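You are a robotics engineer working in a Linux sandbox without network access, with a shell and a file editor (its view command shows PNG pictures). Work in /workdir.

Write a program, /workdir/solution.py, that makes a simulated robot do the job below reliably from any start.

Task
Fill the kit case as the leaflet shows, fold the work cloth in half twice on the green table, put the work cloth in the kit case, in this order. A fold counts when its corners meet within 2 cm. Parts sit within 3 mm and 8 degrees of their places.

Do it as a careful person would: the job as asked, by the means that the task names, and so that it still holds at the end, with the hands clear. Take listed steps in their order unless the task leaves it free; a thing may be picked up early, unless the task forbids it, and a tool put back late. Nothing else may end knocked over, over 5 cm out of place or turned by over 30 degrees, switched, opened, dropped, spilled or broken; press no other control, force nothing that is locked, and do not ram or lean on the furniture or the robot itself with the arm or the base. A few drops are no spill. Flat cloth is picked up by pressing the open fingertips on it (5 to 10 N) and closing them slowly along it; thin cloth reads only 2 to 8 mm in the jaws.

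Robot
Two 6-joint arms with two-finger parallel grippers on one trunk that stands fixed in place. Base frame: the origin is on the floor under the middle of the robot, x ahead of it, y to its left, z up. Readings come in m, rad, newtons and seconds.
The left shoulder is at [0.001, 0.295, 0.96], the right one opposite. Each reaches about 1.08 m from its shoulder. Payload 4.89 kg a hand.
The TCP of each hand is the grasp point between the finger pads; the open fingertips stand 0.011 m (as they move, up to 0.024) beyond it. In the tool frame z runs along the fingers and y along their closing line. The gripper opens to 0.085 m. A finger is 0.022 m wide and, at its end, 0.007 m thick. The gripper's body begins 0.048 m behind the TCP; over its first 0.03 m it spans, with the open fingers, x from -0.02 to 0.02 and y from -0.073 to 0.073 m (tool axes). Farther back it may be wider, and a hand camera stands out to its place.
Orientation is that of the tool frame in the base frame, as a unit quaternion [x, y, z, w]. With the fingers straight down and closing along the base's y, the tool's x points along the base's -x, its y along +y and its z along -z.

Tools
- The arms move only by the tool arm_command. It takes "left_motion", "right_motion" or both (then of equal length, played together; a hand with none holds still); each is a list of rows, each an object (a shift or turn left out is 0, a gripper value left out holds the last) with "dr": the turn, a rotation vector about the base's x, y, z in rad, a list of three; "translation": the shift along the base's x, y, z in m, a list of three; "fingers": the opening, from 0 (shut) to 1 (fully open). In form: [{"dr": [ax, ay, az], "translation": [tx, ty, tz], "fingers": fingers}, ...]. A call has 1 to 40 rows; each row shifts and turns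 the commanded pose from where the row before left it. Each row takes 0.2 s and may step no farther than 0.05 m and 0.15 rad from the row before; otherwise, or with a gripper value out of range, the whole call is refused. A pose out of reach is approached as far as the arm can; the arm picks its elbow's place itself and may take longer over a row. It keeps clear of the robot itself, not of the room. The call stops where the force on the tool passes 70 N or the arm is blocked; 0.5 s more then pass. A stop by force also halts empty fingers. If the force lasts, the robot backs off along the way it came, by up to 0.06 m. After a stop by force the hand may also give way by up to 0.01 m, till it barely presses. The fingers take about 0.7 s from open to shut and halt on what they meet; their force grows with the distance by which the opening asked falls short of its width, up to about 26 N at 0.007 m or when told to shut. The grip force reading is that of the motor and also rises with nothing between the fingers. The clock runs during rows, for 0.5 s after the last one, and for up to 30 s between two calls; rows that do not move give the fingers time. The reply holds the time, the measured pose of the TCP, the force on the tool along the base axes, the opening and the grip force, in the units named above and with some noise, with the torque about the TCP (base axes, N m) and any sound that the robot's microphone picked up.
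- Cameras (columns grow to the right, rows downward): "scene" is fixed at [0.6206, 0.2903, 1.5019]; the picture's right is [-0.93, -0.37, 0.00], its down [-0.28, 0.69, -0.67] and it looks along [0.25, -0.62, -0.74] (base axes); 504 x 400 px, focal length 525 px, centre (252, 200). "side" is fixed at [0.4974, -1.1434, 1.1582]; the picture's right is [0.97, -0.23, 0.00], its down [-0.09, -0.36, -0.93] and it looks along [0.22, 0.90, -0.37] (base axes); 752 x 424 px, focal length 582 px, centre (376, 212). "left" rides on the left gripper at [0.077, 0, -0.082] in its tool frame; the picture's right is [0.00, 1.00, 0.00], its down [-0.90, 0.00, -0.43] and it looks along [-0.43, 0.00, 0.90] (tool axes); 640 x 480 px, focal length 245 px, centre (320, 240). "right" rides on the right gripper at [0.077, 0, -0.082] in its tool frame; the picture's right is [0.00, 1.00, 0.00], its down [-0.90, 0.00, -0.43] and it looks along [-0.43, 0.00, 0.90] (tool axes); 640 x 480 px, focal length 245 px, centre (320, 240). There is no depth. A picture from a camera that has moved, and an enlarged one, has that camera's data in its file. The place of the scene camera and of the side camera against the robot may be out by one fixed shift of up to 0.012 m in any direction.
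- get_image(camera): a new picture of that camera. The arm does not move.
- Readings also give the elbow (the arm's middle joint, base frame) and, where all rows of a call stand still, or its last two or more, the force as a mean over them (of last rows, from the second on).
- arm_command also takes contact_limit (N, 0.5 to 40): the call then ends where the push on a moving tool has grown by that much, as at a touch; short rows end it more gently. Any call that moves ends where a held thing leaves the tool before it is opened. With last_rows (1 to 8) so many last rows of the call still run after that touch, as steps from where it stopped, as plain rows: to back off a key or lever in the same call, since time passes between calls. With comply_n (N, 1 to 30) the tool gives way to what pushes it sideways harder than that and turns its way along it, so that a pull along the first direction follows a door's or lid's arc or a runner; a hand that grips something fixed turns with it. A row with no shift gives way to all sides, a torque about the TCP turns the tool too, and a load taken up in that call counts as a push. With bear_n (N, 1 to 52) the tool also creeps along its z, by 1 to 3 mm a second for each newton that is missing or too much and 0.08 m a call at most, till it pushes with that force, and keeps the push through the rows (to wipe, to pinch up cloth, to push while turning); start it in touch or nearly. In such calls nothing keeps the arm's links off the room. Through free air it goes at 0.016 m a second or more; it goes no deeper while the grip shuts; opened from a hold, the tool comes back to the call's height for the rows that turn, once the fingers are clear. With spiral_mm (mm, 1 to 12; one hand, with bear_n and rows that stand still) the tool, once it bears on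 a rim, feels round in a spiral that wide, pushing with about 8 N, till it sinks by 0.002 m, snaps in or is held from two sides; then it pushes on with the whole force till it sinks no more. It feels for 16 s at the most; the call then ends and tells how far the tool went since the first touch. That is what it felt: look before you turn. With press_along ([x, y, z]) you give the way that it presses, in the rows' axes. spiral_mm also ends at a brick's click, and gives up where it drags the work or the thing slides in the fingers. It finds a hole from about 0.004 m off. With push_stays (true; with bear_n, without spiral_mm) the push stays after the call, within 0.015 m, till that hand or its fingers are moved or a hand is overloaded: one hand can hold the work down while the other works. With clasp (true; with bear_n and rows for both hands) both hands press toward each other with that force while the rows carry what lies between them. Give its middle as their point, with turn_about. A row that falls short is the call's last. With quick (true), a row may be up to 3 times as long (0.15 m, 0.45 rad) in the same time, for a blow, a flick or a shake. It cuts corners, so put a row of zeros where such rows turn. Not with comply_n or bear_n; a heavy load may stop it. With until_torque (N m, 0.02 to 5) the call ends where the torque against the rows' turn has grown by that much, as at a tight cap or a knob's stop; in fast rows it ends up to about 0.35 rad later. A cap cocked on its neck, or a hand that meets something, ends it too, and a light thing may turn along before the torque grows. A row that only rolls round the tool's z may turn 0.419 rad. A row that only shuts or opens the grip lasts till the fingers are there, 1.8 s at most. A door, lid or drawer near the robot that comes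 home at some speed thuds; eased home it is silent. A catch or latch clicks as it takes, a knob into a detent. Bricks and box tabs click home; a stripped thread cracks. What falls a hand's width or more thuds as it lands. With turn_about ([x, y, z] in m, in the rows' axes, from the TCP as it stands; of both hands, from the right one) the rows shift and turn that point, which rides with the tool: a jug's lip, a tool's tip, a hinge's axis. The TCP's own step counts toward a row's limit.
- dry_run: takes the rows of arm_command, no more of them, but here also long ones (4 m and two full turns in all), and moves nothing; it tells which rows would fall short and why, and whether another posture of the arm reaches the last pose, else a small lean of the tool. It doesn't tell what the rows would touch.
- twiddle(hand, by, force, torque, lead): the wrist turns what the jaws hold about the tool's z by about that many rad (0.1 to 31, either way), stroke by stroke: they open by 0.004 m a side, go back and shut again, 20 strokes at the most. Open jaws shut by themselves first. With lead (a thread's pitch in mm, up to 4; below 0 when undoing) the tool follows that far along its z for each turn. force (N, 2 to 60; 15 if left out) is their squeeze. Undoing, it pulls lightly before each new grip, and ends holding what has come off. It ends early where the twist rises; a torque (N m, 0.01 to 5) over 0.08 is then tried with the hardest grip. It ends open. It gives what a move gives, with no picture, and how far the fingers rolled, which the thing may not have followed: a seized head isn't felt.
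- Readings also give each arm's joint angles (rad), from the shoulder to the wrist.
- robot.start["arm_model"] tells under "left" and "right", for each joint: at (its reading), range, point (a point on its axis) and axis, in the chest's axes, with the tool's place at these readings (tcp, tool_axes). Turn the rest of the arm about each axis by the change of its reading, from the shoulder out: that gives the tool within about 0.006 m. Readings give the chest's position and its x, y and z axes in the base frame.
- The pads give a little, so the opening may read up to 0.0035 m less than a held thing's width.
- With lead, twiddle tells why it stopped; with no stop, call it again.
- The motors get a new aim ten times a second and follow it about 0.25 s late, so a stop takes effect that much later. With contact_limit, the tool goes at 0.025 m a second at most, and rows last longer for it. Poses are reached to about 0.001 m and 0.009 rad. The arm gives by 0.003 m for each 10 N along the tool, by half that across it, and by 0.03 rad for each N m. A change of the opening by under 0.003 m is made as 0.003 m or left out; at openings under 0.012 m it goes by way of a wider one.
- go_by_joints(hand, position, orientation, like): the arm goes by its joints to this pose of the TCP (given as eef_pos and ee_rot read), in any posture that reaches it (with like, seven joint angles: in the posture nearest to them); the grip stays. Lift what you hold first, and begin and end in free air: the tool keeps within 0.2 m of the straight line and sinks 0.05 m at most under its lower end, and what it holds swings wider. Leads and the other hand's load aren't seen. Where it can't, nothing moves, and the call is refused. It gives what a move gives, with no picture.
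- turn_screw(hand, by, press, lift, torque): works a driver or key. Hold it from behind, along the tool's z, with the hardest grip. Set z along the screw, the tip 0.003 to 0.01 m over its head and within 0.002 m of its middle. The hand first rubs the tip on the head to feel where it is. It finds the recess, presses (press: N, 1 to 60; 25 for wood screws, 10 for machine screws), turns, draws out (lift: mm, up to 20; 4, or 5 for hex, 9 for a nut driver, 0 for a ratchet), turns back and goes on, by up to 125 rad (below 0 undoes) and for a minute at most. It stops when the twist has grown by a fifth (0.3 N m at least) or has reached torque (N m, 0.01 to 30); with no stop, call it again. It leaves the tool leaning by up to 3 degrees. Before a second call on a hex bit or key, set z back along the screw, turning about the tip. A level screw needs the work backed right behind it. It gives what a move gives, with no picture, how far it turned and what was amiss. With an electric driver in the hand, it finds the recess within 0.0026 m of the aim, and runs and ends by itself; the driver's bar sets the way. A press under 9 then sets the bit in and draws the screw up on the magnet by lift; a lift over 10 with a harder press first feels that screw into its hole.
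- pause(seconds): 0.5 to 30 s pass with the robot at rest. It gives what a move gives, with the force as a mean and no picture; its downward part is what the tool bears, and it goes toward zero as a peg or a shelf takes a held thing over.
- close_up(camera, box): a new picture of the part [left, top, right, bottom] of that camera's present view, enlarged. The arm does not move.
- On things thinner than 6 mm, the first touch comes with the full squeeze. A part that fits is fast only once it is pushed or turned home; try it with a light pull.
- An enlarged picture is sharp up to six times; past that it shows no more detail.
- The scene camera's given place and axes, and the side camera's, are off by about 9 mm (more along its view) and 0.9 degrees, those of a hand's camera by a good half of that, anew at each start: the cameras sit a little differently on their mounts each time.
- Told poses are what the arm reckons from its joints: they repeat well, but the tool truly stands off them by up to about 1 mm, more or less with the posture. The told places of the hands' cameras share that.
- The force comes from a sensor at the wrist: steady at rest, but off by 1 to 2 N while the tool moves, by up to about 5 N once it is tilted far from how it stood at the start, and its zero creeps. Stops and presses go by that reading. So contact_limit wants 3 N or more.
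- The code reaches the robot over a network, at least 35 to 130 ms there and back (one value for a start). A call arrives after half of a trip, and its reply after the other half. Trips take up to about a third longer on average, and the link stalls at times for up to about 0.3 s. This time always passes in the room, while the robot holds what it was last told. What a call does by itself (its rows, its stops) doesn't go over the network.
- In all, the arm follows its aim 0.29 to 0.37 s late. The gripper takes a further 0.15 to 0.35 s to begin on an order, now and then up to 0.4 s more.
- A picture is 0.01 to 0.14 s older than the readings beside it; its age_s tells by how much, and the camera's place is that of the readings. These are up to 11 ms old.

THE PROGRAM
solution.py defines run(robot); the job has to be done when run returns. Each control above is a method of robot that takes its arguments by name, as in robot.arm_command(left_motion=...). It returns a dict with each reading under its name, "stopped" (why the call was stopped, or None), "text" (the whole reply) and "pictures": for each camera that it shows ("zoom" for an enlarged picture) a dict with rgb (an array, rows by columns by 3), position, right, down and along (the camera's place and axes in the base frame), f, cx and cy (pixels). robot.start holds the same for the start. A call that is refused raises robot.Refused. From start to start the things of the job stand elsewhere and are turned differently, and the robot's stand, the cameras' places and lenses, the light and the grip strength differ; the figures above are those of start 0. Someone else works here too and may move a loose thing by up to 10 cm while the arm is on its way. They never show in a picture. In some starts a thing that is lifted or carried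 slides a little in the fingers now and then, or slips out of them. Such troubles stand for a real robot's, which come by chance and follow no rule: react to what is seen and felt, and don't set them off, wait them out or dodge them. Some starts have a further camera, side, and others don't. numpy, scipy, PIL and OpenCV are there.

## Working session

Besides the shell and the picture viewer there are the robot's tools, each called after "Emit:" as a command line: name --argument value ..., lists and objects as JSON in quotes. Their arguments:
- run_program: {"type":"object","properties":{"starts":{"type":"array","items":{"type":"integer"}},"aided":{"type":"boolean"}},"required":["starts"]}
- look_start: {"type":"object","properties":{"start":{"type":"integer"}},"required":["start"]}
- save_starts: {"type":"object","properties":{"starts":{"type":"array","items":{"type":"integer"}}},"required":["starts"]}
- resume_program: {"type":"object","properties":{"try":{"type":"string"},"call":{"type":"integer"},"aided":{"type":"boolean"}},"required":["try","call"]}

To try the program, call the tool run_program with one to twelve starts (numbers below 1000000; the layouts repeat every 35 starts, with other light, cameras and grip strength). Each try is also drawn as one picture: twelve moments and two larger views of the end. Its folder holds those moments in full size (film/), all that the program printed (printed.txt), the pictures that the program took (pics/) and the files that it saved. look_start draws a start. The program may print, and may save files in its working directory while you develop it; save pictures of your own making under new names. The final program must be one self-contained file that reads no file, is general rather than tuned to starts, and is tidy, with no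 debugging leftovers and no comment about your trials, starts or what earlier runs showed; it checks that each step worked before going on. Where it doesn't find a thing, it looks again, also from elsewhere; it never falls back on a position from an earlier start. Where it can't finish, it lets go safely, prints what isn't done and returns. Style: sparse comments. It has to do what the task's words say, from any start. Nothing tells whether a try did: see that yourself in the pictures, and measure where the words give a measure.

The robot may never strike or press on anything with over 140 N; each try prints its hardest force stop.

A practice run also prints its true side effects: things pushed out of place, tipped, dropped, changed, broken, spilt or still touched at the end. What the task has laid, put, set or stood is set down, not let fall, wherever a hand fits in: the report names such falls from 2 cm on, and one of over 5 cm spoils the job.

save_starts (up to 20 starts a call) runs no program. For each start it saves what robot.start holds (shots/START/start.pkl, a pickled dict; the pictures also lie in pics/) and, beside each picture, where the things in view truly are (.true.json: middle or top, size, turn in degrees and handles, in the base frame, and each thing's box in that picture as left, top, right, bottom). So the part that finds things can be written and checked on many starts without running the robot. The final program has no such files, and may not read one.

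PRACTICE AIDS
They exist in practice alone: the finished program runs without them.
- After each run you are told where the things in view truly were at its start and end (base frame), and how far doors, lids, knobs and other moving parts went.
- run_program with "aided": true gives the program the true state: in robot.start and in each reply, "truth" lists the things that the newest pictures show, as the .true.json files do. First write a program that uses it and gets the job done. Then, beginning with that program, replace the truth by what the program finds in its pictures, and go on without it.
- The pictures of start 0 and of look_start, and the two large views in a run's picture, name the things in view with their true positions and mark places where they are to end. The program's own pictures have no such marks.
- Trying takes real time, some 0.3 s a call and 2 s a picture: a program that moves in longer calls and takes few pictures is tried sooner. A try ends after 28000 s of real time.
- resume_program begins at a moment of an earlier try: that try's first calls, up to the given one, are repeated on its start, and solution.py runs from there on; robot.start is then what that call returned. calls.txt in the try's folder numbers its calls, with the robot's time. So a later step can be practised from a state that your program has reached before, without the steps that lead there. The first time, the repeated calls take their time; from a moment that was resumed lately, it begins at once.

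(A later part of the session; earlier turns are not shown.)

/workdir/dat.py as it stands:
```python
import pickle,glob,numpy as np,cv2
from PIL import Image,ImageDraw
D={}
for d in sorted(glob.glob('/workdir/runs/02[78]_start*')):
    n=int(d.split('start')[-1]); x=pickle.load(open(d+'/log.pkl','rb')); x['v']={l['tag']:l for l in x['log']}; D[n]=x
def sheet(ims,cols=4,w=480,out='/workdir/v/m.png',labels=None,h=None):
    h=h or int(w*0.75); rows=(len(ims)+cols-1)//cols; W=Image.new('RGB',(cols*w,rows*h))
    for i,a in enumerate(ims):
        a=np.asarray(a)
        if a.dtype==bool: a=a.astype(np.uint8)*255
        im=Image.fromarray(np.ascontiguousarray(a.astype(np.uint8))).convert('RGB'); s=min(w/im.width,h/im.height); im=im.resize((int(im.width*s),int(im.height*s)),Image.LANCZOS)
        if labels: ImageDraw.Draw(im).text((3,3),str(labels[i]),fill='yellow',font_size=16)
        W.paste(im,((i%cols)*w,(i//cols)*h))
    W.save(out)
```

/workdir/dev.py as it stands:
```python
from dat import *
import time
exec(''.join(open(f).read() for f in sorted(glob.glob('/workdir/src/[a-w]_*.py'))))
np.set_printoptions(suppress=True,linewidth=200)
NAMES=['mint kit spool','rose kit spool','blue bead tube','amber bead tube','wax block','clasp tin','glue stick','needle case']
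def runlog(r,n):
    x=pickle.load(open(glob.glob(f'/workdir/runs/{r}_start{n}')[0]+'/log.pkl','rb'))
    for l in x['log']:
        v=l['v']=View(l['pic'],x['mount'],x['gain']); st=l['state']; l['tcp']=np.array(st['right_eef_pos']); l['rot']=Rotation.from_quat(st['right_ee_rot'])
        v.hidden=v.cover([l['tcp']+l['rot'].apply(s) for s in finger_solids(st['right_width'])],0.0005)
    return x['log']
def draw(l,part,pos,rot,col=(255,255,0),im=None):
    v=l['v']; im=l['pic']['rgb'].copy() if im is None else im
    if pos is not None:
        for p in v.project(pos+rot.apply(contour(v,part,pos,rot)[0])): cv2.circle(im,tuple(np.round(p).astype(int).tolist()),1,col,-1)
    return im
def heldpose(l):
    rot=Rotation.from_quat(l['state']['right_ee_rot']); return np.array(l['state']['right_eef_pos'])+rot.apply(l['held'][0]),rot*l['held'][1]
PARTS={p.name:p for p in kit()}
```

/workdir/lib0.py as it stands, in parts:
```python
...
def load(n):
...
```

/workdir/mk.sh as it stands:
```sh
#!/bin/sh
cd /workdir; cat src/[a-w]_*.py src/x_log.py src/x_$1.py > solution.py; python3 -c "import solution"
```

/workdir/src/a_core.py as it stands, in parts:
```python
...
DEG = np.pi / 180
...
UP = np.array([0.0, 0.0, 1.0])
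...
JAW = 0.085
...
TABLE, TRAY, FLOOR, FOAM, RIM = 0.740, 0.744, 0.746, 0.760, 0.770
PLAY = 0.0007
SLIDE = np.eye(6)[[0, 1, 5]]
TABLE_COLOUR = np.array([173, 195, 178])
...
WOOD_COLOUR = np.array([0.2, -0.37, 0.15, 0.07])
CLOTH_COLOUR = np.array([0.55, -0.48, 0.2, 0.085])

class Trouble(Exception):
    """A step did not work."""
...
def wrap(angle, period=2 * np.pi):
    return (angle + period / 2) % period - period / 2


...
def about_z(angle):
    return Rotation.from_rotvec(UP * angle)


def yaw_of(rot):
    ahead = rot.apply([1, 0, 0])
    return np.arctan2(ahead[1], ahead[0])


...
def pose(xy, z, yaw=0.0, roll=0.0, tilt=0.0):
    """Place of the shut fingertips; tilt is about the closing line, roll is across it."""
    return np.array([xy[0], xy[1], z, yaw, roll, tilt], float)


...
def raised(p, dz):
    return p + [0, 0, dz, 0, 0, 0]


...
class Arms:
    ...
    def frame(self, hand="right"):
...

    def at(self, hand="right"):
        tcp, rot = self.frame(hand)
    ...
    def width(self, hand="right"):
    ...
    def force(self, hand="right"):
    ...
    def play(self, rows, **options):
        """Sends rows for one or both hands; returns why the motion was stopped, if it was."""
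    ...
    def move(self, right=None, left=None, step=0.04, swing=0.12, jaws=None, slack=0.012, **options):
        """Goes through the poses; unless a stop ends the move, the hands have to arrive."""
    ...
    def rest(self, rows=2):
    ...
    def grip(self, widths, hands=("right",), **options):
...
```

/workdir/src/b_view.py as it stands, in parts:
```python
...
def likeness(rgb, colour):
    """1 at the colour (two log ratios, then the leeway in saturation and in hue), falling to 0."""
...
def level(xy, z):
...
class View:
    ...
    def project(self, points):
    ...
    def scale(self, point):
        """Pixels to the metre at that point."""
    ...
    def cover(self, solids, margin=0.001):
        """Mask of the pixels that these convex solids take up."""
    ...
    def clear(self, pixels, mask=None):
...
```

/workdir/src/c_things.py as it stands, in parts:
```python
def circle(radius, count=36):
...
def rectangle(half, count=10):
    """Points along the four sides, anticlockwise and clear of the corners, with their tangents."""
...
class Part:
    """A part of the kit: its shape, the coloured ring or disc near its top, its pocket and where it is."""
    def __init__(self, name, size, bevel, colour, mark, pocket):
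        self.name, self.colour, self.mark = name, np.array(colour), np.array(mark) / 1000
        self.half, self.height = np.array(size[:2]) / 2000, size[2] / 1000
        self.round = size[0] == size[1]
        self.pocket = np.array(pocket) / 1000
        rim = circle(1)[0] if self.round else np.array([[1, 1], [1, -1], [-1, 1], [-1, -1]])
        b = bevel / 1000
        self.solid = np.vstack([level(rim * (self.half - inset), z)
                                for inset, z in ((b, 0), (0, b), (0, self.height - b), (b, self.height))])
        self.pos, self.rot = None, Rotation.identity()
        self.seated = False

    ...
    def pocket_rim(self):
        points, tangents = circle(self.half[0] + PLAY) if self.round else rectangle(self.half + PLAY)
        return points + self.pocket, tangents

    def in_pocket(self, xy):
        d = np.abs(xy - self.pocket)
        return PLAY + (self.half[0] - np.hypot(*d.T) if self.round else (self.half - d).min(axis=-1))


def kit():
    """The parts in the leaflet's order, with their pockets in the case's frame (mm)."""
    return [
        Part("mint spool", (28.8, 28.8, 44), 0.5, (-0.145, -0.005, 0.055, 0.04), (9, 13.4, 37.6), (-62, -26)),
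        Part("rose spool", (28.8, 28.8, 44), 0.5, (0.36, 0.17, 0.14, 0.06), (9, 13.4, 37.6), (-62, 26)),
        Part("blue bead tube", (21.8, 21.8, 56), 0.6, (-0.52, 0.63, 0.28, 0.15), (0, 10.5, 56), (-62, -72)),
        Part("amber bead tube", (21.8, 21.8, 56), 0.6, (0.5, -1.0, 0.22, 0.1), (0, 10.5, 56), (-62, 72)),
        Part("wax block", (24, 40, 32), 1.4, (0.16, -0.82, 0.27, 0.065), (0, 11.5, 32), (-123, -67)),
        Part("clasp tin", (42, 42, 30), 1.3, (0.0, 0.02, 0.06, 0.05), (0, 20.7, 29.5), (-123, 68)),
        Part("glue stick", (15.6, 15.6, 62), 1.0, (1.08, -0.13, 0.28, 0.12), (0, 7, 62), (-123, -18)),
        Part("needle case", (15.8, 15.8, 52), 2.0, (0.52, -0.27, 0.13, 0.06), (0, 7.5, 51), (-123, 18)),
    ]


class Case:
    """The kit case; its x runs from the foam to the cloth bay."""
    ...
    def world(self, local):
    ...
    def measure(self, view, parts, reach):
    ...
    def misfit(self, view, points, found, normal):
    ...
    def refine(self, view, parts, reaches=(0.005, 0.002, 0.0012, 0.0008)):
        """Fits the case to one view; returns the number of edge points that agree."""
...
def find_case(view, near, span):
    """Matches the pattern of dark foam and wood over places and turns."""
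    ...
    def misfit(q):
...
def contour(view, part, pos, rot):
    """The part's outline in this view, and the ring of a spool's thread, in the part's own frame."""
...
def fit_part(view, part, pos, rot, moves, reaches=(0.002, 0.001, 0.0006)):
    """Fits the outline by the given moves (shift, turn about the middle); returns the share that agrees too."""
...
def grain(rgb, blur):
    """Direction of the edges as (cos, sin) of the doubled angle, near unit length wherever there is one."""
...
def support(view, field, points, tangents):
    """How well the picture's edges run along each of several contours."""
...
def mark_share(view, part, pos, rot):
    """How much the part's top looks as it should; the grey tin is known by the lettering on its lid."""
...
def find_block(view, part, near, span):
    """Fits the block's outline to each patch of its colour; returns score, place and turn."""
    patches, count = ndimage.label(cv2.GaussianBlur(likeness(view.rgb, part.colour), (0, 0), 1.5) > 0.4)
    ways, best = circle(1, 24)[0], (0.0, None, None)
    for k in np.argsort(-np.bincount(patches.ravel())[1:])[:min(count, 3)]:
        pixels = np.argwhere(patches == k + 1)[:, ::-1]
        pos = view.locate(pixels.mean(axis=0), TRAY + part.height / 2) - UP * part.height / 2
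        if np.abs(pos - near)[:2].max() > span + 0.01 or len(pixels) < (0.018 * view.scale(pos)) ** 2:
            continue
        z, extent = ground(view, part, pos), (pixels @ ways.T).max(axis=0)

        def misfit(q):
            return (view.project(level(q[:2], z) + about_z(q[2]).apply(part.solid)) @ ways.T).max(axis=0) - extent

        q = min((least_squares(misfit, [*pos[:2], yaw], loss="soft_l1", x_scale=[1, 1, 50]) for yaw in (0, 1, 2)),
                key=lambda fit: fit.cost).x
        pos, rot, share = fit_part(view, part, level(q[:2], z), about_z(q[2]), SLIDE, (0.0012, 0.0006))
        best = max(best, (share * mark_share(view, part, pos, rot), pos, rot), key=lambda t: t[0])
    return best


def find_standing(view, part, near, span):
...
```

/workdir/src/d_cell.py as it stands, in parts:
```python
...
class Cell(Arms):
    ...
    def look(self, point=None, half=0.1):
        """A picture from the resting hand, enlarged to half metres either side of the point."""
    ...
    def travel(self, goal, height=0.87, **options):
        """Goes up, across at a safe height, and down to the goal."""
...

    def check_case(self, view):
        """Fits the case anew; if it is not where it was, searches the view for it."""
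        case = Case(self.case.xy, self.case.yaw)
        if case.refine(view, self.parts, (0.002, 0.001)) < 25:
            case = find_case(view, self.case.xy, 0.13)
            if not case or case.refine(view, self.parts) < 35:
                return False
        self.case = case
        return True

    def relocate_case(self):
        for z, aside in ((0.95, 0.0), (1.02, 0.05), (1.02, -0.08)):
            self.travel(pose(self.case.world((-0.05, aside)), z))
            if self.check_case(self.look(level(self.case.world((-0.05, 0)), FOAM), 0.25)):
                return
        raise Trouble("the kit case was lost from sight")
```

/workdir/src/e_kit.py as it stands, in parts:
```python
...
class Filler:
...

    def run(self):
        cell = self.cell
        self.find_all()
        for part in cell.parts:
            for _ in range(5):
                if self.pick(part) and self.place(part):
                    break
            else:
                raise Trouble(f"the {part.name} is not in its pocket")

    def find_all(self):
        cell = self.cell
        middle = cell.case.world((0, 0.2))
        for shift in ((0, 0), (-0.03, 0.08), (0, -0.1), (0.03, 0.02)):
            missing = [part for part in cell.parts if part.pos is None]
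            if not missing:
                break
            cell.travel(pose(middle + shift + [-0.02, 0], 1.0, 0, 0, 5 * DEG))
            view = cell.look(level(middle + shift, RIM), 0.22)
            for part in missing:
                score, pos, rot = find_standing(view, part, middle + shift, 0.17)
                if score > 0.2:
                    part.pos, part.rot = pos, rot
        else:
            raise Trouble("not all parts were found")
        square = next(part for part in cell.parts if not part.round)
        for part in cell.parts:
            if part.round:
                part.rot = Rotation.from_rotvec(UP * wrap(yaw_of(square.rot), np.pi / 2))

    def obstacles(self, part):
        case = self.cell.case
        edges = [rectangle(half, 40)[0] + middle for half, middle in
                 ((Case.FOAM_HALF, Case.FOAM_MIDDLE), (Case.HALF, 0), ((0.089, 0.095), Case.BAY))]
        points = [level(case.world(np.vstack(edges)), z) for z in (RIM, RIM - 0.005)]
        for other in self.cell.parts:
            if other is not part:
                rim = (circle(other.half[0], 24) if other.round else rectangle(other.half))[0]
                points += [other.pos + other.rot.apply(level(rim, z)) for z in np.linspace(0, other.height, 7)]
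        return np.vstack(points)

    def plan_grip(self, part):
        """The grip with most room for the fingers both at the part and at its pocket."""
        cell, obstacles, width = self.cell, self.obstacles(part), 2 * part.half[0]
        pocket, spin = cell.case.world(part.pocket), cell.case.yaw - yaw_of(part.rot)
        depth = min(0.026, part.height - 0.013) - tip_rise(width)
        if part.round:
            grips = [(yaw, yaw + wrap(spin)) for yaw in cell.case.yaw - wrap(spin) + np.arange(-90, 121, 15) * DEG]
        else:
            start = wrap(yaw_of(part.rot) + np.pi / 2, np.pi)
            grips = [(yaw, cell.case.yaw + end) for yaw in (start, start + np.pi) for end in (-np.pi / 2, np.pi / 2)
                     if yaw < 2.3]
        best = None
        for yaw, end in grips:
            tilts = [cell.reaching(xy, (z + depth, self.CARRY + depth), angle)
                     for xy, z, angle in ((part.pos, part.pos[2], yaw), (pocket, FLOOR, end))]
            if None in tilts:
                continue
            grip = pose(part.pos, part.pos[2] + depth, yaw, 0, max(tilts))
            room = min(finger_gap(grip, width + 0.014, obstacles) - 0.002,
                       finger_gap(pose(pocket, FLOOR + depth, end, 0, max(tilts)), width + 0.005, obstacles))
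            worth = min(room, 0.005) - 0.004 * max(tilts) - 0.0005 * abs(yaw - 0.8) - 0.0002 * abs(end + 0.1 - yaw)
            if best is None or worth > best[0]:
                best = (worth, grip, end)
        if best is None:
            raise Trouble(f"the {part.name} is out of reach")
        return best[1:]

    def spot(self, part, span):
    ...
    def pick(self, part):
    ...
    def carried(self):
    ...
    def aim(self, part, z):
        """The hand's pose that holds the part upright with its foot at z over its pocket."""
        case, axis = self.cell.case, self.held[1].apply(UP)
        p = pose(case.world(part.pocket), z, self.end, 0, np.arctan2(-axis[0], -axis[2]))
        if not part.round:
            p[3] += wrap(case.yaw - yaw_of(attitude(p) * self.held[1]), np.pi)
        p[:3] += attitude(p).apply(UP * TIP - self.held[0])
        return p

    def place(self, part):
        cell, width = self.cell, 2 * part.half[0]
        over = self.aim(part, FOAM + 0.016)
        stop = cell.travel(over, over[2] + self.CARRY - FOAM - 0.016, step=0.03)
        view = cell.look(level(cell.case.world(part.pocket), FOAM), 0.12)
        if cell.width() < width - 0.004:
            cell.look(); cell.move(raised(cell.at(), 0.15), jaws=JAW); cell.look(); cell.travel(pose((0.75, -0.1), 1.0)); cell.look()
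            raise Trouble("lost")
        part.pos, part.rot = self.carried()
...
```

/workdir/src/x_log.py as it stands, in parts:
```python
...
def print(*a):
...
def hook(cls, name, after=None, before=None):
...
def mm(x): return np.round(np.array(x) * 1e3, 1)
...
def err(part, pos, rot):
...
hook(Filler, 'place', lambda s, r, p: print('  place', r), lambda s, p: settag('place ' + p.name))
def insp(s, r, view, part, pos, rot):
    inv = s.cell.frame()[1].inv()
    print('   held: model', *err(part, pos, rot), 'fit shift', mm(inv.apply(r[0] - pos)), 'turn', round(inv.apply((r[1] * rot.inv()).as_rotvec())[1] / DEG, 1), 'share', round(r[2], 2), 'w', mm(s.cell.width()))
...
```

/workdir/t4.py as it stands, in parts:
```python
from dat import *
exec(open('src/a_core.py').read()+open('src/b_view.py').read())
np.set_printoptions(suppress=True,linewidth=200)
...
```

View /workdir/v/m.png

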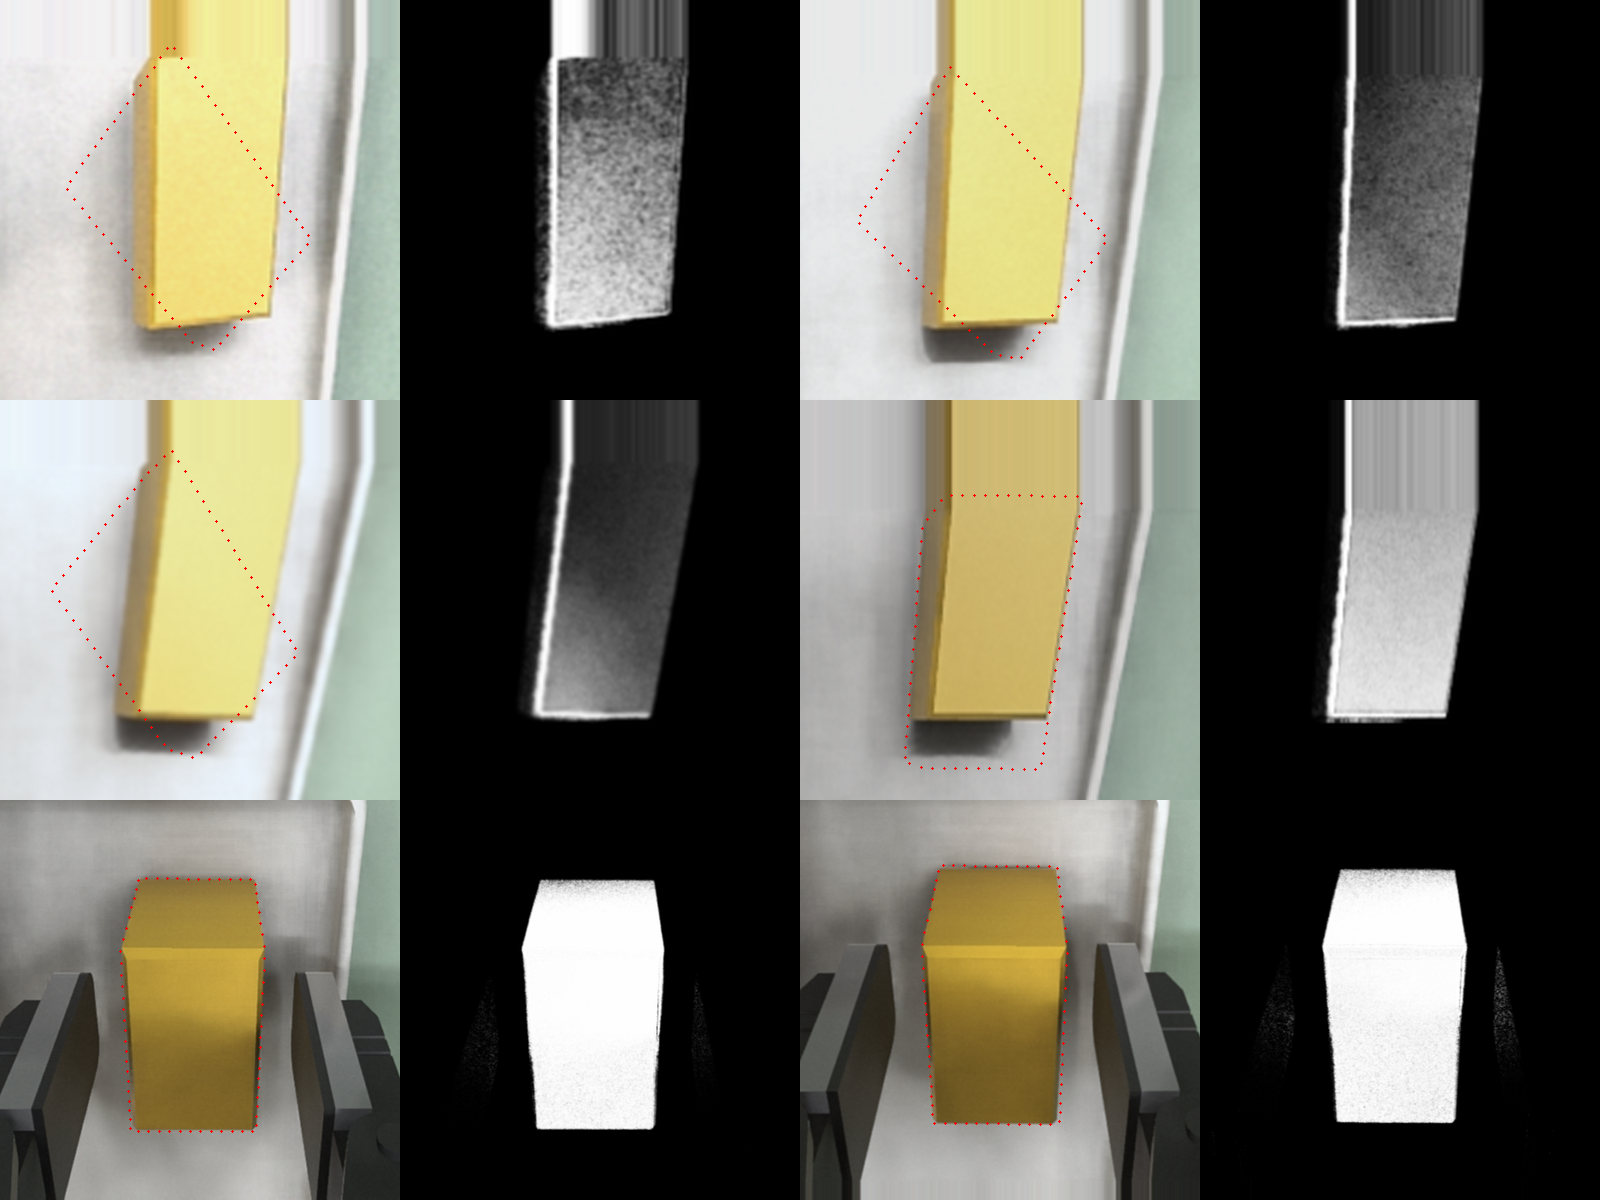

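```bash
cd /workdir && python3 - <<'E'
s=open('src/c_things.py').read()
s=s.replace("(0.16, -0.82, 0.27, 0.065)","(0.18, -0.82, 0.22, 0.06)")
s=s.replace('''    patches, count = ndimage.label(cv2.GaussianBlur(likeness(view.rgb, part.colour), (0, 0), 1.5) > 0.4)
''','''    yellow = cv2.GaussianBlur(np.maximum(likeness(view.rgb, part.colour), likeness(view.rgb, WAX_GLARE)), (0, 0), 1.5)
    patches, count = ndimage.label(yellow > 0.45)
''')
s=s.replace('''(0.0012, 0.0006))
        best = max(best, (share * mark_share(view, part, pos, rot), pos, rot), key=lambda t: t[0])''','''(0.0012, 0.0006))
        filled = yellow[view.cover([pos + rot.apply(part.solid)], 0) > 0].mean()
        best = max(best, (share * filled, pos, rot), key=lambda t: t[0])''')
open('src/c_things.py','w').write(s)
s=open('src/a_core.py').read()
s=s.replace("CLOTH_COLOUR =","WAX_GLARE = np.array([0.05, -0.52, 0.13, 0.05])\nCLOTH_COLOUR =")
open('src/a_core.py','w').write(s)
E
cat > t11.py <<'E'
from dev import *
MO=pickle.load(open('mounts.pkl','rb')); G=pickle.load(open('gains.pkl','rb'))
VS=[(l['v'],l['T']['wax block']) for r,n in(('032',2),('032',5),('032',14),('032',18),('032',33),('031',0)) for l in runlog(r,n) if l['tag']=='pick wax block' and l['state']['right_width']<0.06][:14]
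st=[find_standing(v,PARTS['wax block'],np.array(t['centre']),0.03)[1:] for v,t in VS]
for w in (22.8,23.2,23.6,24):
  for L in (39,39.5,40):
    row=[]
    for b in (1.0,1.4,2):
        P=Part('w',(w,L,32),b,(0,0,1,1),(0,1,32),(0,0)); row.append(round(np.mean([fit_part(v,P,*s,SLIDE,(0.0012,0.0006))[2] for (v,t),s in zip(VS,st)]),2))
    print(w,L,row)
E
python3 t11.py
```

```text
22.8 39 [np.float64(0.86), np.float64(0.83), np.float64(0.72)]
22.8 39.5 [np.float64(0.74), np.float64(0.87), np.float64(0.77)]
22.8 40 [np.float64(0.75), np.float64(0.76), np.float64(0.82)]
23.2 39 [np.float64(0.78), np.float64(0.66), np.float64(0.62)]
23.2 39.5 [np.float64(0.7), np.float64(0.72), np.float64(0.65)]
23.2 40 [np.float64(0.67), np.float64(0.65), np.float64(0.7)]
23.6 39 [np.float64(0.92), np.float64(0.87), np.float64(0.81)]
23.6 39.5 [np.float64(0.83), np.float64(0.94), np.float64(0.86)]
23.6 40 [np.float64(0.82), np.float64(0.83), np.float64(0.92)]
24 39 [np.float64(0.7), np.float64(0.71), np.float64(0.75)]
24 39.5 [np.float64(0.59), np.float64(0.71), np.float64(0.78)]
24 40 [np.float64(0.56), np.float64(0.6), np.float64(0.85)]
```

```bash
cd /workdir && sed -i 's/(24, 40, 32), 1.4/(23.6, 39.6, 32), 1.5/' src/c_things.py && cat > t11.py <<'E'
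from dev import *
R={}
for r,n in(('032',2),('032',5),('032',14),('032',18),('032',33)):
    L=runlog(r,n); parts=kit(); i=[k for k,l in enumerate(L) if l['tag']][0]; views=[l['v'] for l in L[i-6:i-1]]; c=Case(*L[i]['case'])
    for v in views:
        p,f,nr=c.measure(v,parts,0.001); e=c.misfit(v,p,f,nr)/v.scale(level(c.xy,FOAM))*1e3
        for part in parts:
            m=(np.abs(part.in_pocket(p[:,:2]))<1e-4)&(p[:,2]==FOAM); R.setdefault(part.name,[]).append(np.c_[p[m,:2]-part.pocket,e[m]])
for k,v in R.items():
    v=np.vstack(v); d=v[:,:2]/np.linalg.norm(v[:,:2],axis=1,keepdims=True)
    print(k,[np.median(v[m,2]).round(2).item() for m in (d[:,0]>.8,d[:,0]<-.8,d[:,1]>.8,d[:,1]<-.8)])
E
python3 t11.py
```

```text
mint spool [0.12, 0.01, 0.14, 0.05]
rose spool [0.11, -0.02, 0.14, 0.01]
blue bead tube [0.25, 0.0, 0.17, 0.26]
amber bead tube [0.18, 0.12, 0.22, 0.11]
wax block [-0.44, -0.53, -0.22, -0.66]
clasp tin [0.19, 0.13, 0.19, 0.09]
glue stick [0.23, 0.14, 0.23, 0.17]
needle case [0.35, 0.23, 0.29, 0.23]
```

```bash
cd /workdir && python3 - <<'E'
s=open('src/c_things.py').read()
s=s.replace("        self.pocket = np.array(pocket) / 1000\n","        self.pocket, self.hole = np.array(pocket) / 1000, self.half + (0.0006 if self.round else 0.0012)\n")
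s=s.replace("circle(self.half[0] + PLAY) if self.round else rectangle(self.half + PLAY)","circle(self.hole[0]) if self.round else rectangle(self.hole)")
s=s.replace("return PLAY + (self.half[0] - np.hypot(*d.T) if self.round else (self.half - d).min(axis=-1))","return self.hole[0] - np.hypot(*d.T) if self.round else (self.hole - d).min(axis=-1)")
open('src/c_things.py','w').write(s)
s=open('src/a_core.py').read(); s=s.replace("PLAY = 0.0007\n",""); open('src/a_core.py','w').write(s)

s=open('src/d_cell.py').read()
i=s.index('    def check_case')
s=s[:i]+'''    def check_case(self, view):
        """Finds the case anew in a view that shows most of it."""
        case = find_case(view, self.case.xy, 0.14)
        if not case or case.refine(view, self.parts) < 25:
            return False
        self.case = case
        for part in self.parts:
            if part.seated:
                part.pos, part.rot = level(case.world(part.pocket), FLOOR), about_z(case.yaw)
        return True

    def relocate_case(self):
        for z, aside in ((0.95, 0.0), (1.02, 0.06), (1.02, -0.08), (0.9, 0.0)):
            self.travel(pose(self.case.world((-0.07, aside)), z))
            if self.check_case(self.look(level(self.case.world((-0.04, 0)), FOAM), 0.3)):
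                return
        raise Trouble("the kit case was lost from sight")
'''
open('src/d_cell.py','w').write(s)

s=open('src/e_kit.py').read()
a=s.index('    def run(self)'); b=s.index('    def obstacles')
s=s[:a]+'''    def run(self):
        self.find_all()
        for part in self.cell.parts:
            for _ in range(5):
                if self.pick(part) and self.place(part):
                    break
            else:
                raise Trouble(f"the {part.name} is not in its pocket")

    def find_all(self):
        cell = self.cell
        for shift in ((0, 0), (-0.03, 0.08), (0, -0.1), (0.04, 0.02)):
            middle = cell.case.world((-0.02, 0.2)) + shift
            cell.travel(pose(middle - [0.03, 0], 1.0))
            view = cell.look(level(middle, RIM), 0.27)
            for part in cell.parts:
                if part.pos is None:
                    score, pos, rot = find_standing(view, part, middle, 0.17)
                    if score > 0.2:
                        part.pos, part.rot = pos, rot
            if all(part.pos is not None for part in cell.parts):
                break
        else:
            raise Trouble("not all parts were found")
        block = next(part for part in cell.parts if not part.round)
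        for part in cell.parts:
            if part.round:
                part.rot = about_z(wrap(yaw_of(block.rot), np.pi / 2))

'''+s[b:]
s=s.replace("        return best[1:]\n","        return best[1], best[2] - cell.case.yaw\n")
s=s.replace("p = pose(case.world(part.pocket), z, self.end, 0,","p = pose(case.world(part.pocket), z, case.yaw + self.end, 0,")
a=s.index('    def place(self')
s=s[:a]+'''    def holding(self, part):
        return self.cell.width() > 2 * part.half[0] - 0.004

    def measure_held(self, view, part):
        """Fits the part between the fingers, where it may have slid or swung."""
        tcp, hand = self.cell.frame()
        pos, rot = self.carried()
        ahead, across = hand.apply([1, 0, 0]), hand.apply([0, 1, 0])
        sideways, sinking = np.r_[across, 0, 0, 0], np.r_[UP, 0, 0, 0]
        new, _, share = fit_part(view, part, pos, rot, np.array([sideways]), (0.001, 0.0006))
        best = (share + 0.15, new, rot)
        if share < 0.6:
            field = grain(view.rgb, 0.0005 * view.scale(pos))
            points, tangents = contour(view, part, pos, rot)
            sunk = np.arange(-0.006, 0.025, 0.001)[:, None] * -UP
            sunk = sunk[support(view, field, pos + rot.apply(points) + sunk[:, None], rot.apply(tangents)).argmax()]
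            for bonus, moves in ((0.1, [sideways, sinking]), (0, [sideways, sinking, np.r_[ahead, 0, 0, 0], np.r_[0, 0, 0, across]])):
                new, turned, share = fit_part(view, part, pos + sunk, rot, np.array(moves))
                best = max(best, (share + bonus, new, turned), key=lambda t: t[0])
        _, part.pos, part.rot = best
        self.held = hand.inv().apply(part.pos - tcp), hand.inv() * part.rot
        return best[0]

    def line_up(self, part):
        """Brings the part just over its pocket; says whether it is still in the hand."""
        cell = self.cell
        for _ in range(4):
            over = self.aim(part, self.CARRY)
            cell.travel(over, over[2], step=0.03)
            view = cell.look(level(cell.case.world((-0.05, 0)), FOAM), 0.3)
            part.pos, part.rot = self.carried()
            if not self.holding(part):
                return False
            if not cell.check_case(view):
                cell.relocate_case()
            elif np.linalg.norm((self.aim(part, self.CARRY) - over)[:2]) < 0.01:
                break
        cell.move(self.aim(part, FOAM + 0.022), step=0.02)
        view = cell.look(level(cell.case.world(part.pocket), FOAM), 0.12)
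        if not self.holding(part):
            return False
        self.measure_held(view, part)
        cell.case.refine(view, cell.parts, (0.0015, 0.0008))
        return True

    def insert(self, part, spiral):
        cell, still = self.cell, {"right": [{"translation": [0, 0, 0]}] * 4}
        goal = self.aim(part, FOAM + 0.004)
        cell.move(goal, step=0.01)
        cell.rest()
        cell.move(goal)
        cell.move(raised(goal, -0.024), step=0.004, contact_limit=5)
        for search in ({}, {"spiral_mm": spiral}):
            if self.carried()[0][2] > FLOOR + 0.004:
                cell.play(still, bear_n=6, press_along=[0, 0, -1], **search)
        return self.carried()[0][2] < FOAM - 0.006

    def let_go(self, part):
        cell = self.cell
        part.pos, part.rot = self.carried()
        cell.grip([2 * part.half[0] + 0.005])
        cell.move(raised(cell.at(), 0.86 - cell.at()[2]), step=0.02)

    def sits(self, view, part):
        pos, rot = level(self.cell.case.world(part.pocket), FLOOR), about_z(self.cell.case.yaw)
        found, rot, share = fit_part(view, part, pos, rot, SLIDE[:2] if part.round else SLIDE)
        return np.linalg.norm(found - pos) < 0.003 and share > 0.3

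    def place(self, part):
        cell, home = self.cell, self.grip
        for spiral in (3, 4, 6):
            if not self.line_up(part):
                cell.look(); cell.move(raised(cell.at(), 0.1), jaws=JAW); cell.look(); cell.travel(pose((0.75, -0.1), 1.0)); cell.look()
                raise Trouble("lost")
            if self.insert(part, spiral):
                break
        else:
            cell.travel(raised(home, 0.025), home[2] + self.CARRY - TRAY, step=0.03)
            cell.move(raised(home, -0.01), step=0.004, contact_limit=4)
            self.let_go(part)
            return False
        self.let_go(part)
        part.seated = True
        view = cell.look(level(cell.case.world((-0.05, 0)), FOAM), 0.25)
        part.seated = cell.check_case(view) and self.sits(view, part)
        return part.seated
'''
open('src/e_kit.py','w').write(s)

s=open('src/x_log.py').read()
a=s.index("def insp(")
s=s[:a]+'''def insp(s, r, view, part):
    print('   held', round(r, 2), *err(part, part.pos, part.rot), 'shift', mm(s.held[0] - s._h[0]), 'turn', round((s.held[1] * s._h[1].inv()).magnitude() / DEG, 1), 'w', mm(s.cell.width()))
hook(Filler, 'measure_held', insp, lambda s, *a: setattr(s, '_h', s.held))
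hook(Filler, 'insert', lambda s, r, part, sp: print('   seat', r, mm(s.carried()[0] - level(s.cell.case.world(part.pocket), FLOOR)), s.cell.force().round(1), 'calls', SPY.n - s._n), lambda s, *a: setattr(s, '_n', SPY.n))
hook(Filler, 'sits', lambda s, r, v, p: print('   sits', r, mm(LAST['fit'][0] - p.pos), round(LAST['fit'][2], 2), *err(p, p.pos, p.rot)))
hook(Filler, 'confirm', lambda s, r, p: print('   confirm', r, *err(p, p.pos, p.rot), 'share', round(LAST['fit'][2], 2)))
LAST = {}
_fit = fit_part
def fit_part(*a, **k):
    LAST['fit'] = _fit(*a, **k); return LAST['fit']
'''
open('src/x_log.py','w').write(s)
E
./mk.sh kit
```

```text
(no output)
```

Emit:
run_program --starts '[1]' --aided true

```text
start 1: the program crashed; ended at 35 s after 24 calls; force stops 0; side effects: none; picture: runs/033_start1/film.png
truly, at the start (base frame, m): kit case middle [0.78, -0.268, 0.755], turned -96.0 degrees; amber bead tube middle [0.797, -0.079, 0.772], turned -85.0 degrees; rose kit spool middle [0.733, -0.084, 0.766], turned -85.0 degrees; mint kit spool middle [0.791, -0.013, 0.766], turned -85.0 degrees; blue bead tube middle [0.728, -0.018, 0.772], turned -85.0 degrees; clasp tin middle [0.661, -0.089, 0.759], turned -85.0 degrees; needle case middle [0.855, -0.074, 0.77], turned -85.0 degrees; glue stick middle [0.849, -0.008, 0.775], turned -85.0 degrees; wax block middle [0.656, -0.022, 0.76], turned 5.0 degrees; work cloth middle [0.752, -0.542, 0.741], its own corners [[0.64, -0.387, 0.741], [0.598, -0.644, 0.741], [0.857, -0.69, 0.741], [0.898, -0.433, 0.741]], 100% lying open; green table top [0.9, -0.095, 0.74], turned -90.0 degrees; kit case top [0.844, -0.275, 0.746], turned -96.0 degrees; goods tray middle [0.748, -0.05, 0.746], turned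 -85.0 degrees; teal t-shirt middle [0.757, 0.267, 0.762], its own corners (two of the hem, then the upper outer ends) [[0.706, 0.26, 0.745], [0.725, 0.269, 0.742], [0.795, 0.21, 0.741], [0.673, 0.345, 0.741]], the middle of its top edge [0.805, 0.311, 0.742], 23% lying open
truly, at the end (base frame, m): kit case middle [0.78, -0.268, 0.755], turned -96.0 degrees; amber bead tube middle [0.797, -0.079, 0.772], turned -85.0 degrees; rose kit spool middle [0.733, -0.084, 0.766], turned -85.0 degrees; mint kit spool middle [0.791, -0.013, 0.766], turned -85.0 degrees; blue bead tube middle [0.728, -0.018, 0.772], turned -85.0 degrees; clasp tin middle [0.661, -0.089, 0.759], turned -85.0 degrees; needle case middle [0.855, -0.074, 0.77], turned -85.0 degrees; glue stick middle [0.849, -0.008, 0.775], turned -85.0 degrees; wax block middle [0.656, -0.022, 0.76], turned 5.0 degrees; work cloth middle [0.752, -0.542, 0.741], its own corners [[0.64, -0.387, 0.741], [0.598, -0.644, 0.741], [0.857, -0.69, 0.741], [0.898, -0.433, 0.741]], 100% lying open; green table top [0.9, -0.095, 0.74], turned -90.0 degrees; kit case top [0.844, -0.275, 0.746], turned -96.0 degrees; goods tray middle [0.748, -0.05, 0.746], turned -85.0 degrees; teal t-shirt middle [0.757, 0.267, 0.762], its own corners (two of the hem, then the upper outer ends) [[0.706, 0.26, 0.745], [0.725, 0.269, 0.742], [0.795, 0.21, 0.741], [0.673, 0.345, 0.741]], the middle of its top edge [0.805, 0.311, 0.742], 23% lying open; kit leaflet middle [1.122, -0.22, 0.873], turned -90.0 degrees
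Traceback (most recent call last):
  File "solution.py", line 947, in run
    cell.survey(); SPY.filler.run()
                   ~~~~~~~~~~~~~~^^
  File "solution.py", line 671, in run
    self.find_all()
    ~~~~~~~~~~~~~^^
  File "solution.py", line 687, in find_all
    score, pos, rot = find_standing(view, part, middle, 0.17)
                      ~~~~~~~~~~~~~^^^^^^^^^^^^^^^^^^^^^^^^^^
  File "solution.py", line 552, in find_standing
    return (find_round if part.round else find_block)(view, part, near, span)
           ~~~~~~~~~~~~~~~~~~~~~~~~~~~~~~~~~~~~~~~~~~^^^^^^^^^^^^^^^^^^^^^^^^
  File "solution.py", line 536, in find_block
    if np.abs(pos - near)[:2].max() > span + 0.01 or len(pixels) < (0.018 * view.scale(pos)) ** 2:
              ~~~~^~~~~~
ValueError: operands could not be broadcast together with shapes (3,) (2,)
```

```bash
cd /workdir && sed -i 's/np.abs(pos - near)\[:2\].max()/np.abs(pos[:2] - near[:2]).max()/' src/c_things.py && ./mk.sh kit
```

```text
(no output)
```

Emit:
run_program --starts '[1]' --aided true

```text
start 1: the program ran to its end; ended at 294 s after 207 calls; force stops 0; side effects: none; picture: runs/034_start1/film.png
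truly, at the start (base frame, m): kit case middle [0.78, -0.268, 0.755], turned -96.0 degrees; amber bead tube middle [0.797, -0.079, 0.772], turned -85.0 degrees; rose kit spool middle [0.733, -0.084, 0.766], turned -85.0 degrees; mint kit spool middle [0.791, -0.013, 0.766], turned -85.0 degrees; blue bead tube middle [0.728, -0.018, 0.772], turned -85.0 degrees; clasp tin middle [0.661, -0.089, 0.759], turned -85.0 degrees; needle case middle [0.855, -0.074, 0.77], turned -85.0 degrees; glue stick middle [0.849, -0.008, 0.775], turned -85.0 degrees; wax block middle [0.656, -0.022, 0.76], turned 5.0 degrees; work cloth middle [0.752, -0.542, 0.741], its own corners [[0.64, -0.387, 0.741], [0.598, -0.644, 0.741], [0.857, -0.69, 0.741], [0.898, -0.433, 0.741]], 100% lying open; green table top [0.9, -0.095, 0.74], turned -90.0 degrees; kit case top [0.844, -0.275, 0.746], turned -96.0 degrees; goods tray middle [0.748, -0.05, 0.746], turned -85.0 degrees; teal t-shirt middle [0.757, 0.267, 0.762], its own corners (two of the hem, then the upper outer ends) [[0.706, 0.26, 0.745], [0.725, 0.269, 0.742], [0.795, 0.21, 0.741], [0.673, 0.345, 0.741]], the middle of its top edge [0.805, 0.311, 0.742], 23% lying open
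truly, at the end (base frame, m): kit case middle [0.784, -0.26, 0.755], turned -96.0 degrees; amber bead tube middle [0.73, -0.182, 0.774], turned -97.0 degrees; rose kit spool middle [0.725, -0.229, 0.768], turned -97.0 degrees; mint kit spool middle [0.719, -0.279, 0.768], turned -97.0 degrees; blue bead tube middle [0.715, -0.325, 0.774], turned -97.0 degrees; clasp tin middle [0.669, -0.18, 0.761], turned -97.0 degrees; needle case middle [0.663, -0.229, 0.772], turned -96.0 degrees; glue stick middle [0.659, -0.265, 0.777], turned -97.0 degrees; wax block middle [0.655, -0.313, 0.762], turned 84.0 degrees; work cloth middle [0.752, -0.542, 0.741], its own corners [[0.64, -0.387, 0.741], [0.598, -0.644, 0.741], [0.857, -0.69, 0.741], [0.898, -0.433, 0.741]], 100% lying open; green table top [0.9, -0.095, 0.74], turned -90.0 degrees; kit case top [0.847, -0.267, 0.746], turned -96.0 degrees; goods tray middle [0.748, -0.05, 0.746], turned -85.0 degrees; kit leaflet middle [1.122, -0.22, 0.873], turned -90.0 degrees; teal t-shirt middle [0.757, 0.267, 0.762], its own corners (two of the hem, then the upper outer ends) [[0.706, 0.26, 0.745], [0.725, 0.269, 0.742], [0.795, 0.21, 0.741], [0.673, 0.345, 0.741]], the middle of its top edge [0.805, 0.311, 0.742], 23% lying open
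```

```bash
cd /workdir && cat runs/034_start1/dbg.txt | cut -c1-150
```

```text
mount [-1.3 -0.8 -7.9] case [ 0.7803 -0.2666] -6.1
mint spool [24]
   spot 0.03 True [0.2 0.1 0. ] tilt 0
   confirm True [0.1 0.2 0. ] tilt 0 share 0.84
  pick True w 28.8 [ 0.4 -0.  48.6] [50.  0.  0.] 45
   case True [-0.4 -0.3] 0.05
   held 0.7 [-0.5  0.3 -0.3] tilt 0 shift [-0.   0.7 -0. ] turn 0.0 w 28.8
   [42] stop: touch [ 0.5 -1.3  1.3] 
   seat True [ 0.7  0.2 -0.2] [ 0.5 -1.3  1.3] calls 4
   case True [0.  0.2] 0.05
   sits True [0.1 0.4 0. ] 0.69 [-0.5  0.3  0. ] tilt 0
  place True
rose spool [46]
   spot 0.03 True [0.1 0.2 0. ] tilt 0
   confirm True [-0.3  0.1  0. ] tilt 0 share 0.93
  pick True w 28.8 [ 1.   0.  48.7] [50.  0.  0.] 45
   case True [ 0.4 -0.2] -0.01
   held 0.75 [-0.3  0.2  0.1] tilt 0 shift [ 0.   0.8 -0. ] turn 0.0 w 28.8
   [64] stop: touch [ 0.5 -0.5  1.5] 
   seat True [ 0.3 -0.4 -0.1] [ 0.5 -0.5  1.5] calls 4
   case True [0.2 0.1] 0.04
   sits True [ 0.3 -0.3  0. ] 0.66 [-0.4  0.7  0. ] tilt 0
  place True
blue bead tube [68]
   spot 0.03 True [-0.3 -0.7  0. ] tilt 0
   confirm True [-0.4 -0.8  0. ] tilt 0 share 0.88
  pick True w 22.0 [ 0.1  0.  48.5] [80.  0.  0.] 75
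   case True [-0.9  0.1] -0.0
   held 0.59 [ -0.5  -0.3 -23.3] tilt 1 shift [ 0.1  0.8 23.7] turn 0.0 w 22.0
   seat True [-0.8 -0.5 -6.7] [-0.2 -0.3 -0.2] calls 4
   case True [ 0.1 -0.1] 0.05
   sits True [ 0.1 -0.6  0. ] 0.79 [-0.6  0.4  0. ] tilt 0
  place True
amber bead tube [90]
   spot 0.03 True [-0.  -0.1  0. ] tilt 0
   confirm True [-0.4 -0.1  0. ] tilt 0 share 0.96
  pick True w 22.0 [ 1.   0.  49.7] [80.  0.  0.] 75
   case True [ 0.7 -0.3] 0.01
   held 0.66 [-0.8 -0.5 -0.8] tilt 0 shift [ 0.   0.6 -0. ] turn 0.0 w 22.0
   [108] stop: touch [-0.3 -0.7  1.8] 
   seat True [ 0.3 -0.2 -0.4] [-0.3 -0.7  1.8] calls 4
   case True [0.1 0.3] -0.16
   sits True [0.1 0.  0. ] 0.82 [ 0.1 -0.4  0. ] tilt 0
  place True
wax block [112]
   spot 0.03 True [-0.6  0.2  0. ] tilt 0
   confirm True [-0.5  0.2  0. ] tilt 0 share 1.0
  pick True w 23.9 [-0.5  0.  42.1] [5. 0. 0.] 90
   case True [-0.9  0.5] 0.09
   held 0.71 [-0.4 -1.   1.2] tilt 0 shift [-0.   0.3 -1.1] turn 0.0 w 23.9
   [130] stop: touch [-0.5 -1.4  0.4] 
   [132] stop: None [-2.9 -1.7  5.6] ['the right tool went since the first touch: [-0.0008, 0.0025, 0.0]']
   seat True [-0.5  3.2  1.2] [-2.9 -1.7  5.6] calls 6
   case True [-0.4  3.9] -0.16
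   sits True [0.2 0.2 0. ] 0.79 [0.  0.3 0. ] tilt 0
  place True
clasp tin [136]
   spot 0.03 True [ 0.4 -0.2  0. ] tilt 0
   confirm True [0.4 0.1 0. ] tilt 0 share 0.89
  pick True w 41.8 [-0.4 -0.  38. ] [95.  0.  0.] 90
   case True [ 0.9 -0.4] 0.24
   held 0.89 [-0.3  0.3 -0.3] tilt 0 shift [-0.   0.3  0. ] turn 0.0 w 41.8
   [154] stop: touch [ 0.  -0.2  0.7] 
   seat True [ 0.4 -0.3  0.1] [ 0.  -0.2  0.7] calls 4
   case True [-2.7  0.7] 0.85
   sits True [0.8 0.3 0. ] 0.72 [-0.9  0.2  0. ] tilt 0
  place True
glue stick [158]
   spot 0.03 True [-0.7 -1.2  0. ] tilt 0
   confirm True [-0.7 -1.1  0. ] tilt 0 share 0.81
  pick True w 16.1 [-0.6 -0.  49.7] [50.  0.  0.] 45
   case True [-0.3  0.2] -0.12
   held 0.62 [-5.2 -3.6  6.8] tilt 0 shift [ 2.2  0.5 -6.5] turn 5.6 w 16.1
   [176] stop: touch [ 0.3 -0.5  1.2] 
   [178] stop: None [0.  2.1 3.5] ['the right tool went since the first touch: [0.003, 0.0003, 0.0]']
   seat True [3.6 0.3 7.2] [0.  2.1 3.5] calls 6
   case True [6.4 3.2] -0.06
   sits True [-1.1 -0.8  0. ] 0.71 [0.3 1.1 0. ] tilt 0
  place True
needle case [182]
   spot 0.03 True [-0.7  0.2  0. ] tilt 0
   confirm True [-0.8 -0.1  0. ] tilt 0 share 0.74
  pick True w 16.1 [-0.3 -0.  49.1] [50.  0.  0.] 45
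   case True [0.4 0.1] 0.38
   held 0.61 [ 1.8  2.4 -3.9] tilt 0 shift [-1.3  1.   4. ] turn 4.5 w 16.1
   [200] stop: touch [ 0.1 -0.1  0.6] 
   seat True [ 1.1  0.8 -3.4] [ 0.1 -0.1  0.6] calls 4
   case True [-0.1 -2.1] -0.04
   sits True [0.  1.6 0. ] 0.74 [ 0.3 -1.4  0. ] tilt 0
  place True
```

```bash
cd /workdir && cat > t11.py <<'E'
from dev import *
L=runlog('034',1); ims=[]; lab=[]
for name,P in PARTS.items():
    l=[l for l in L if l['tag']=='place '+name][1]; pos,rot=heldpose(l); v=l['v']; c=pos+UP*P.height*0.7
    p=v.project(c); r=int(0.035*v.scale(c)); im=cv2.getRectSubPix(v.rgb,(2*r,2*r),tuple(p.tolist())); k=400/(2*r); im=cv2.resize(im,(400,400),interpolation=cv2.INTER_CUBIC).clip(0,255).astype(np.uint8)
    pts=v.project(pos+rot.apply(contour(v,P,pos,rot)[0]))
    for q,ok in zip(pts,v.clear(pts)): cv2.circle(im,tuple(np.round((q-p+r)*k-.5).astype(int).tolist()),1,(255,0,0) if ok else (0,255,255),-1)
    ims.append(im)
sheet(ims,4,400,h=400)
E
python3 t11.py
```

```text
(no output)
```

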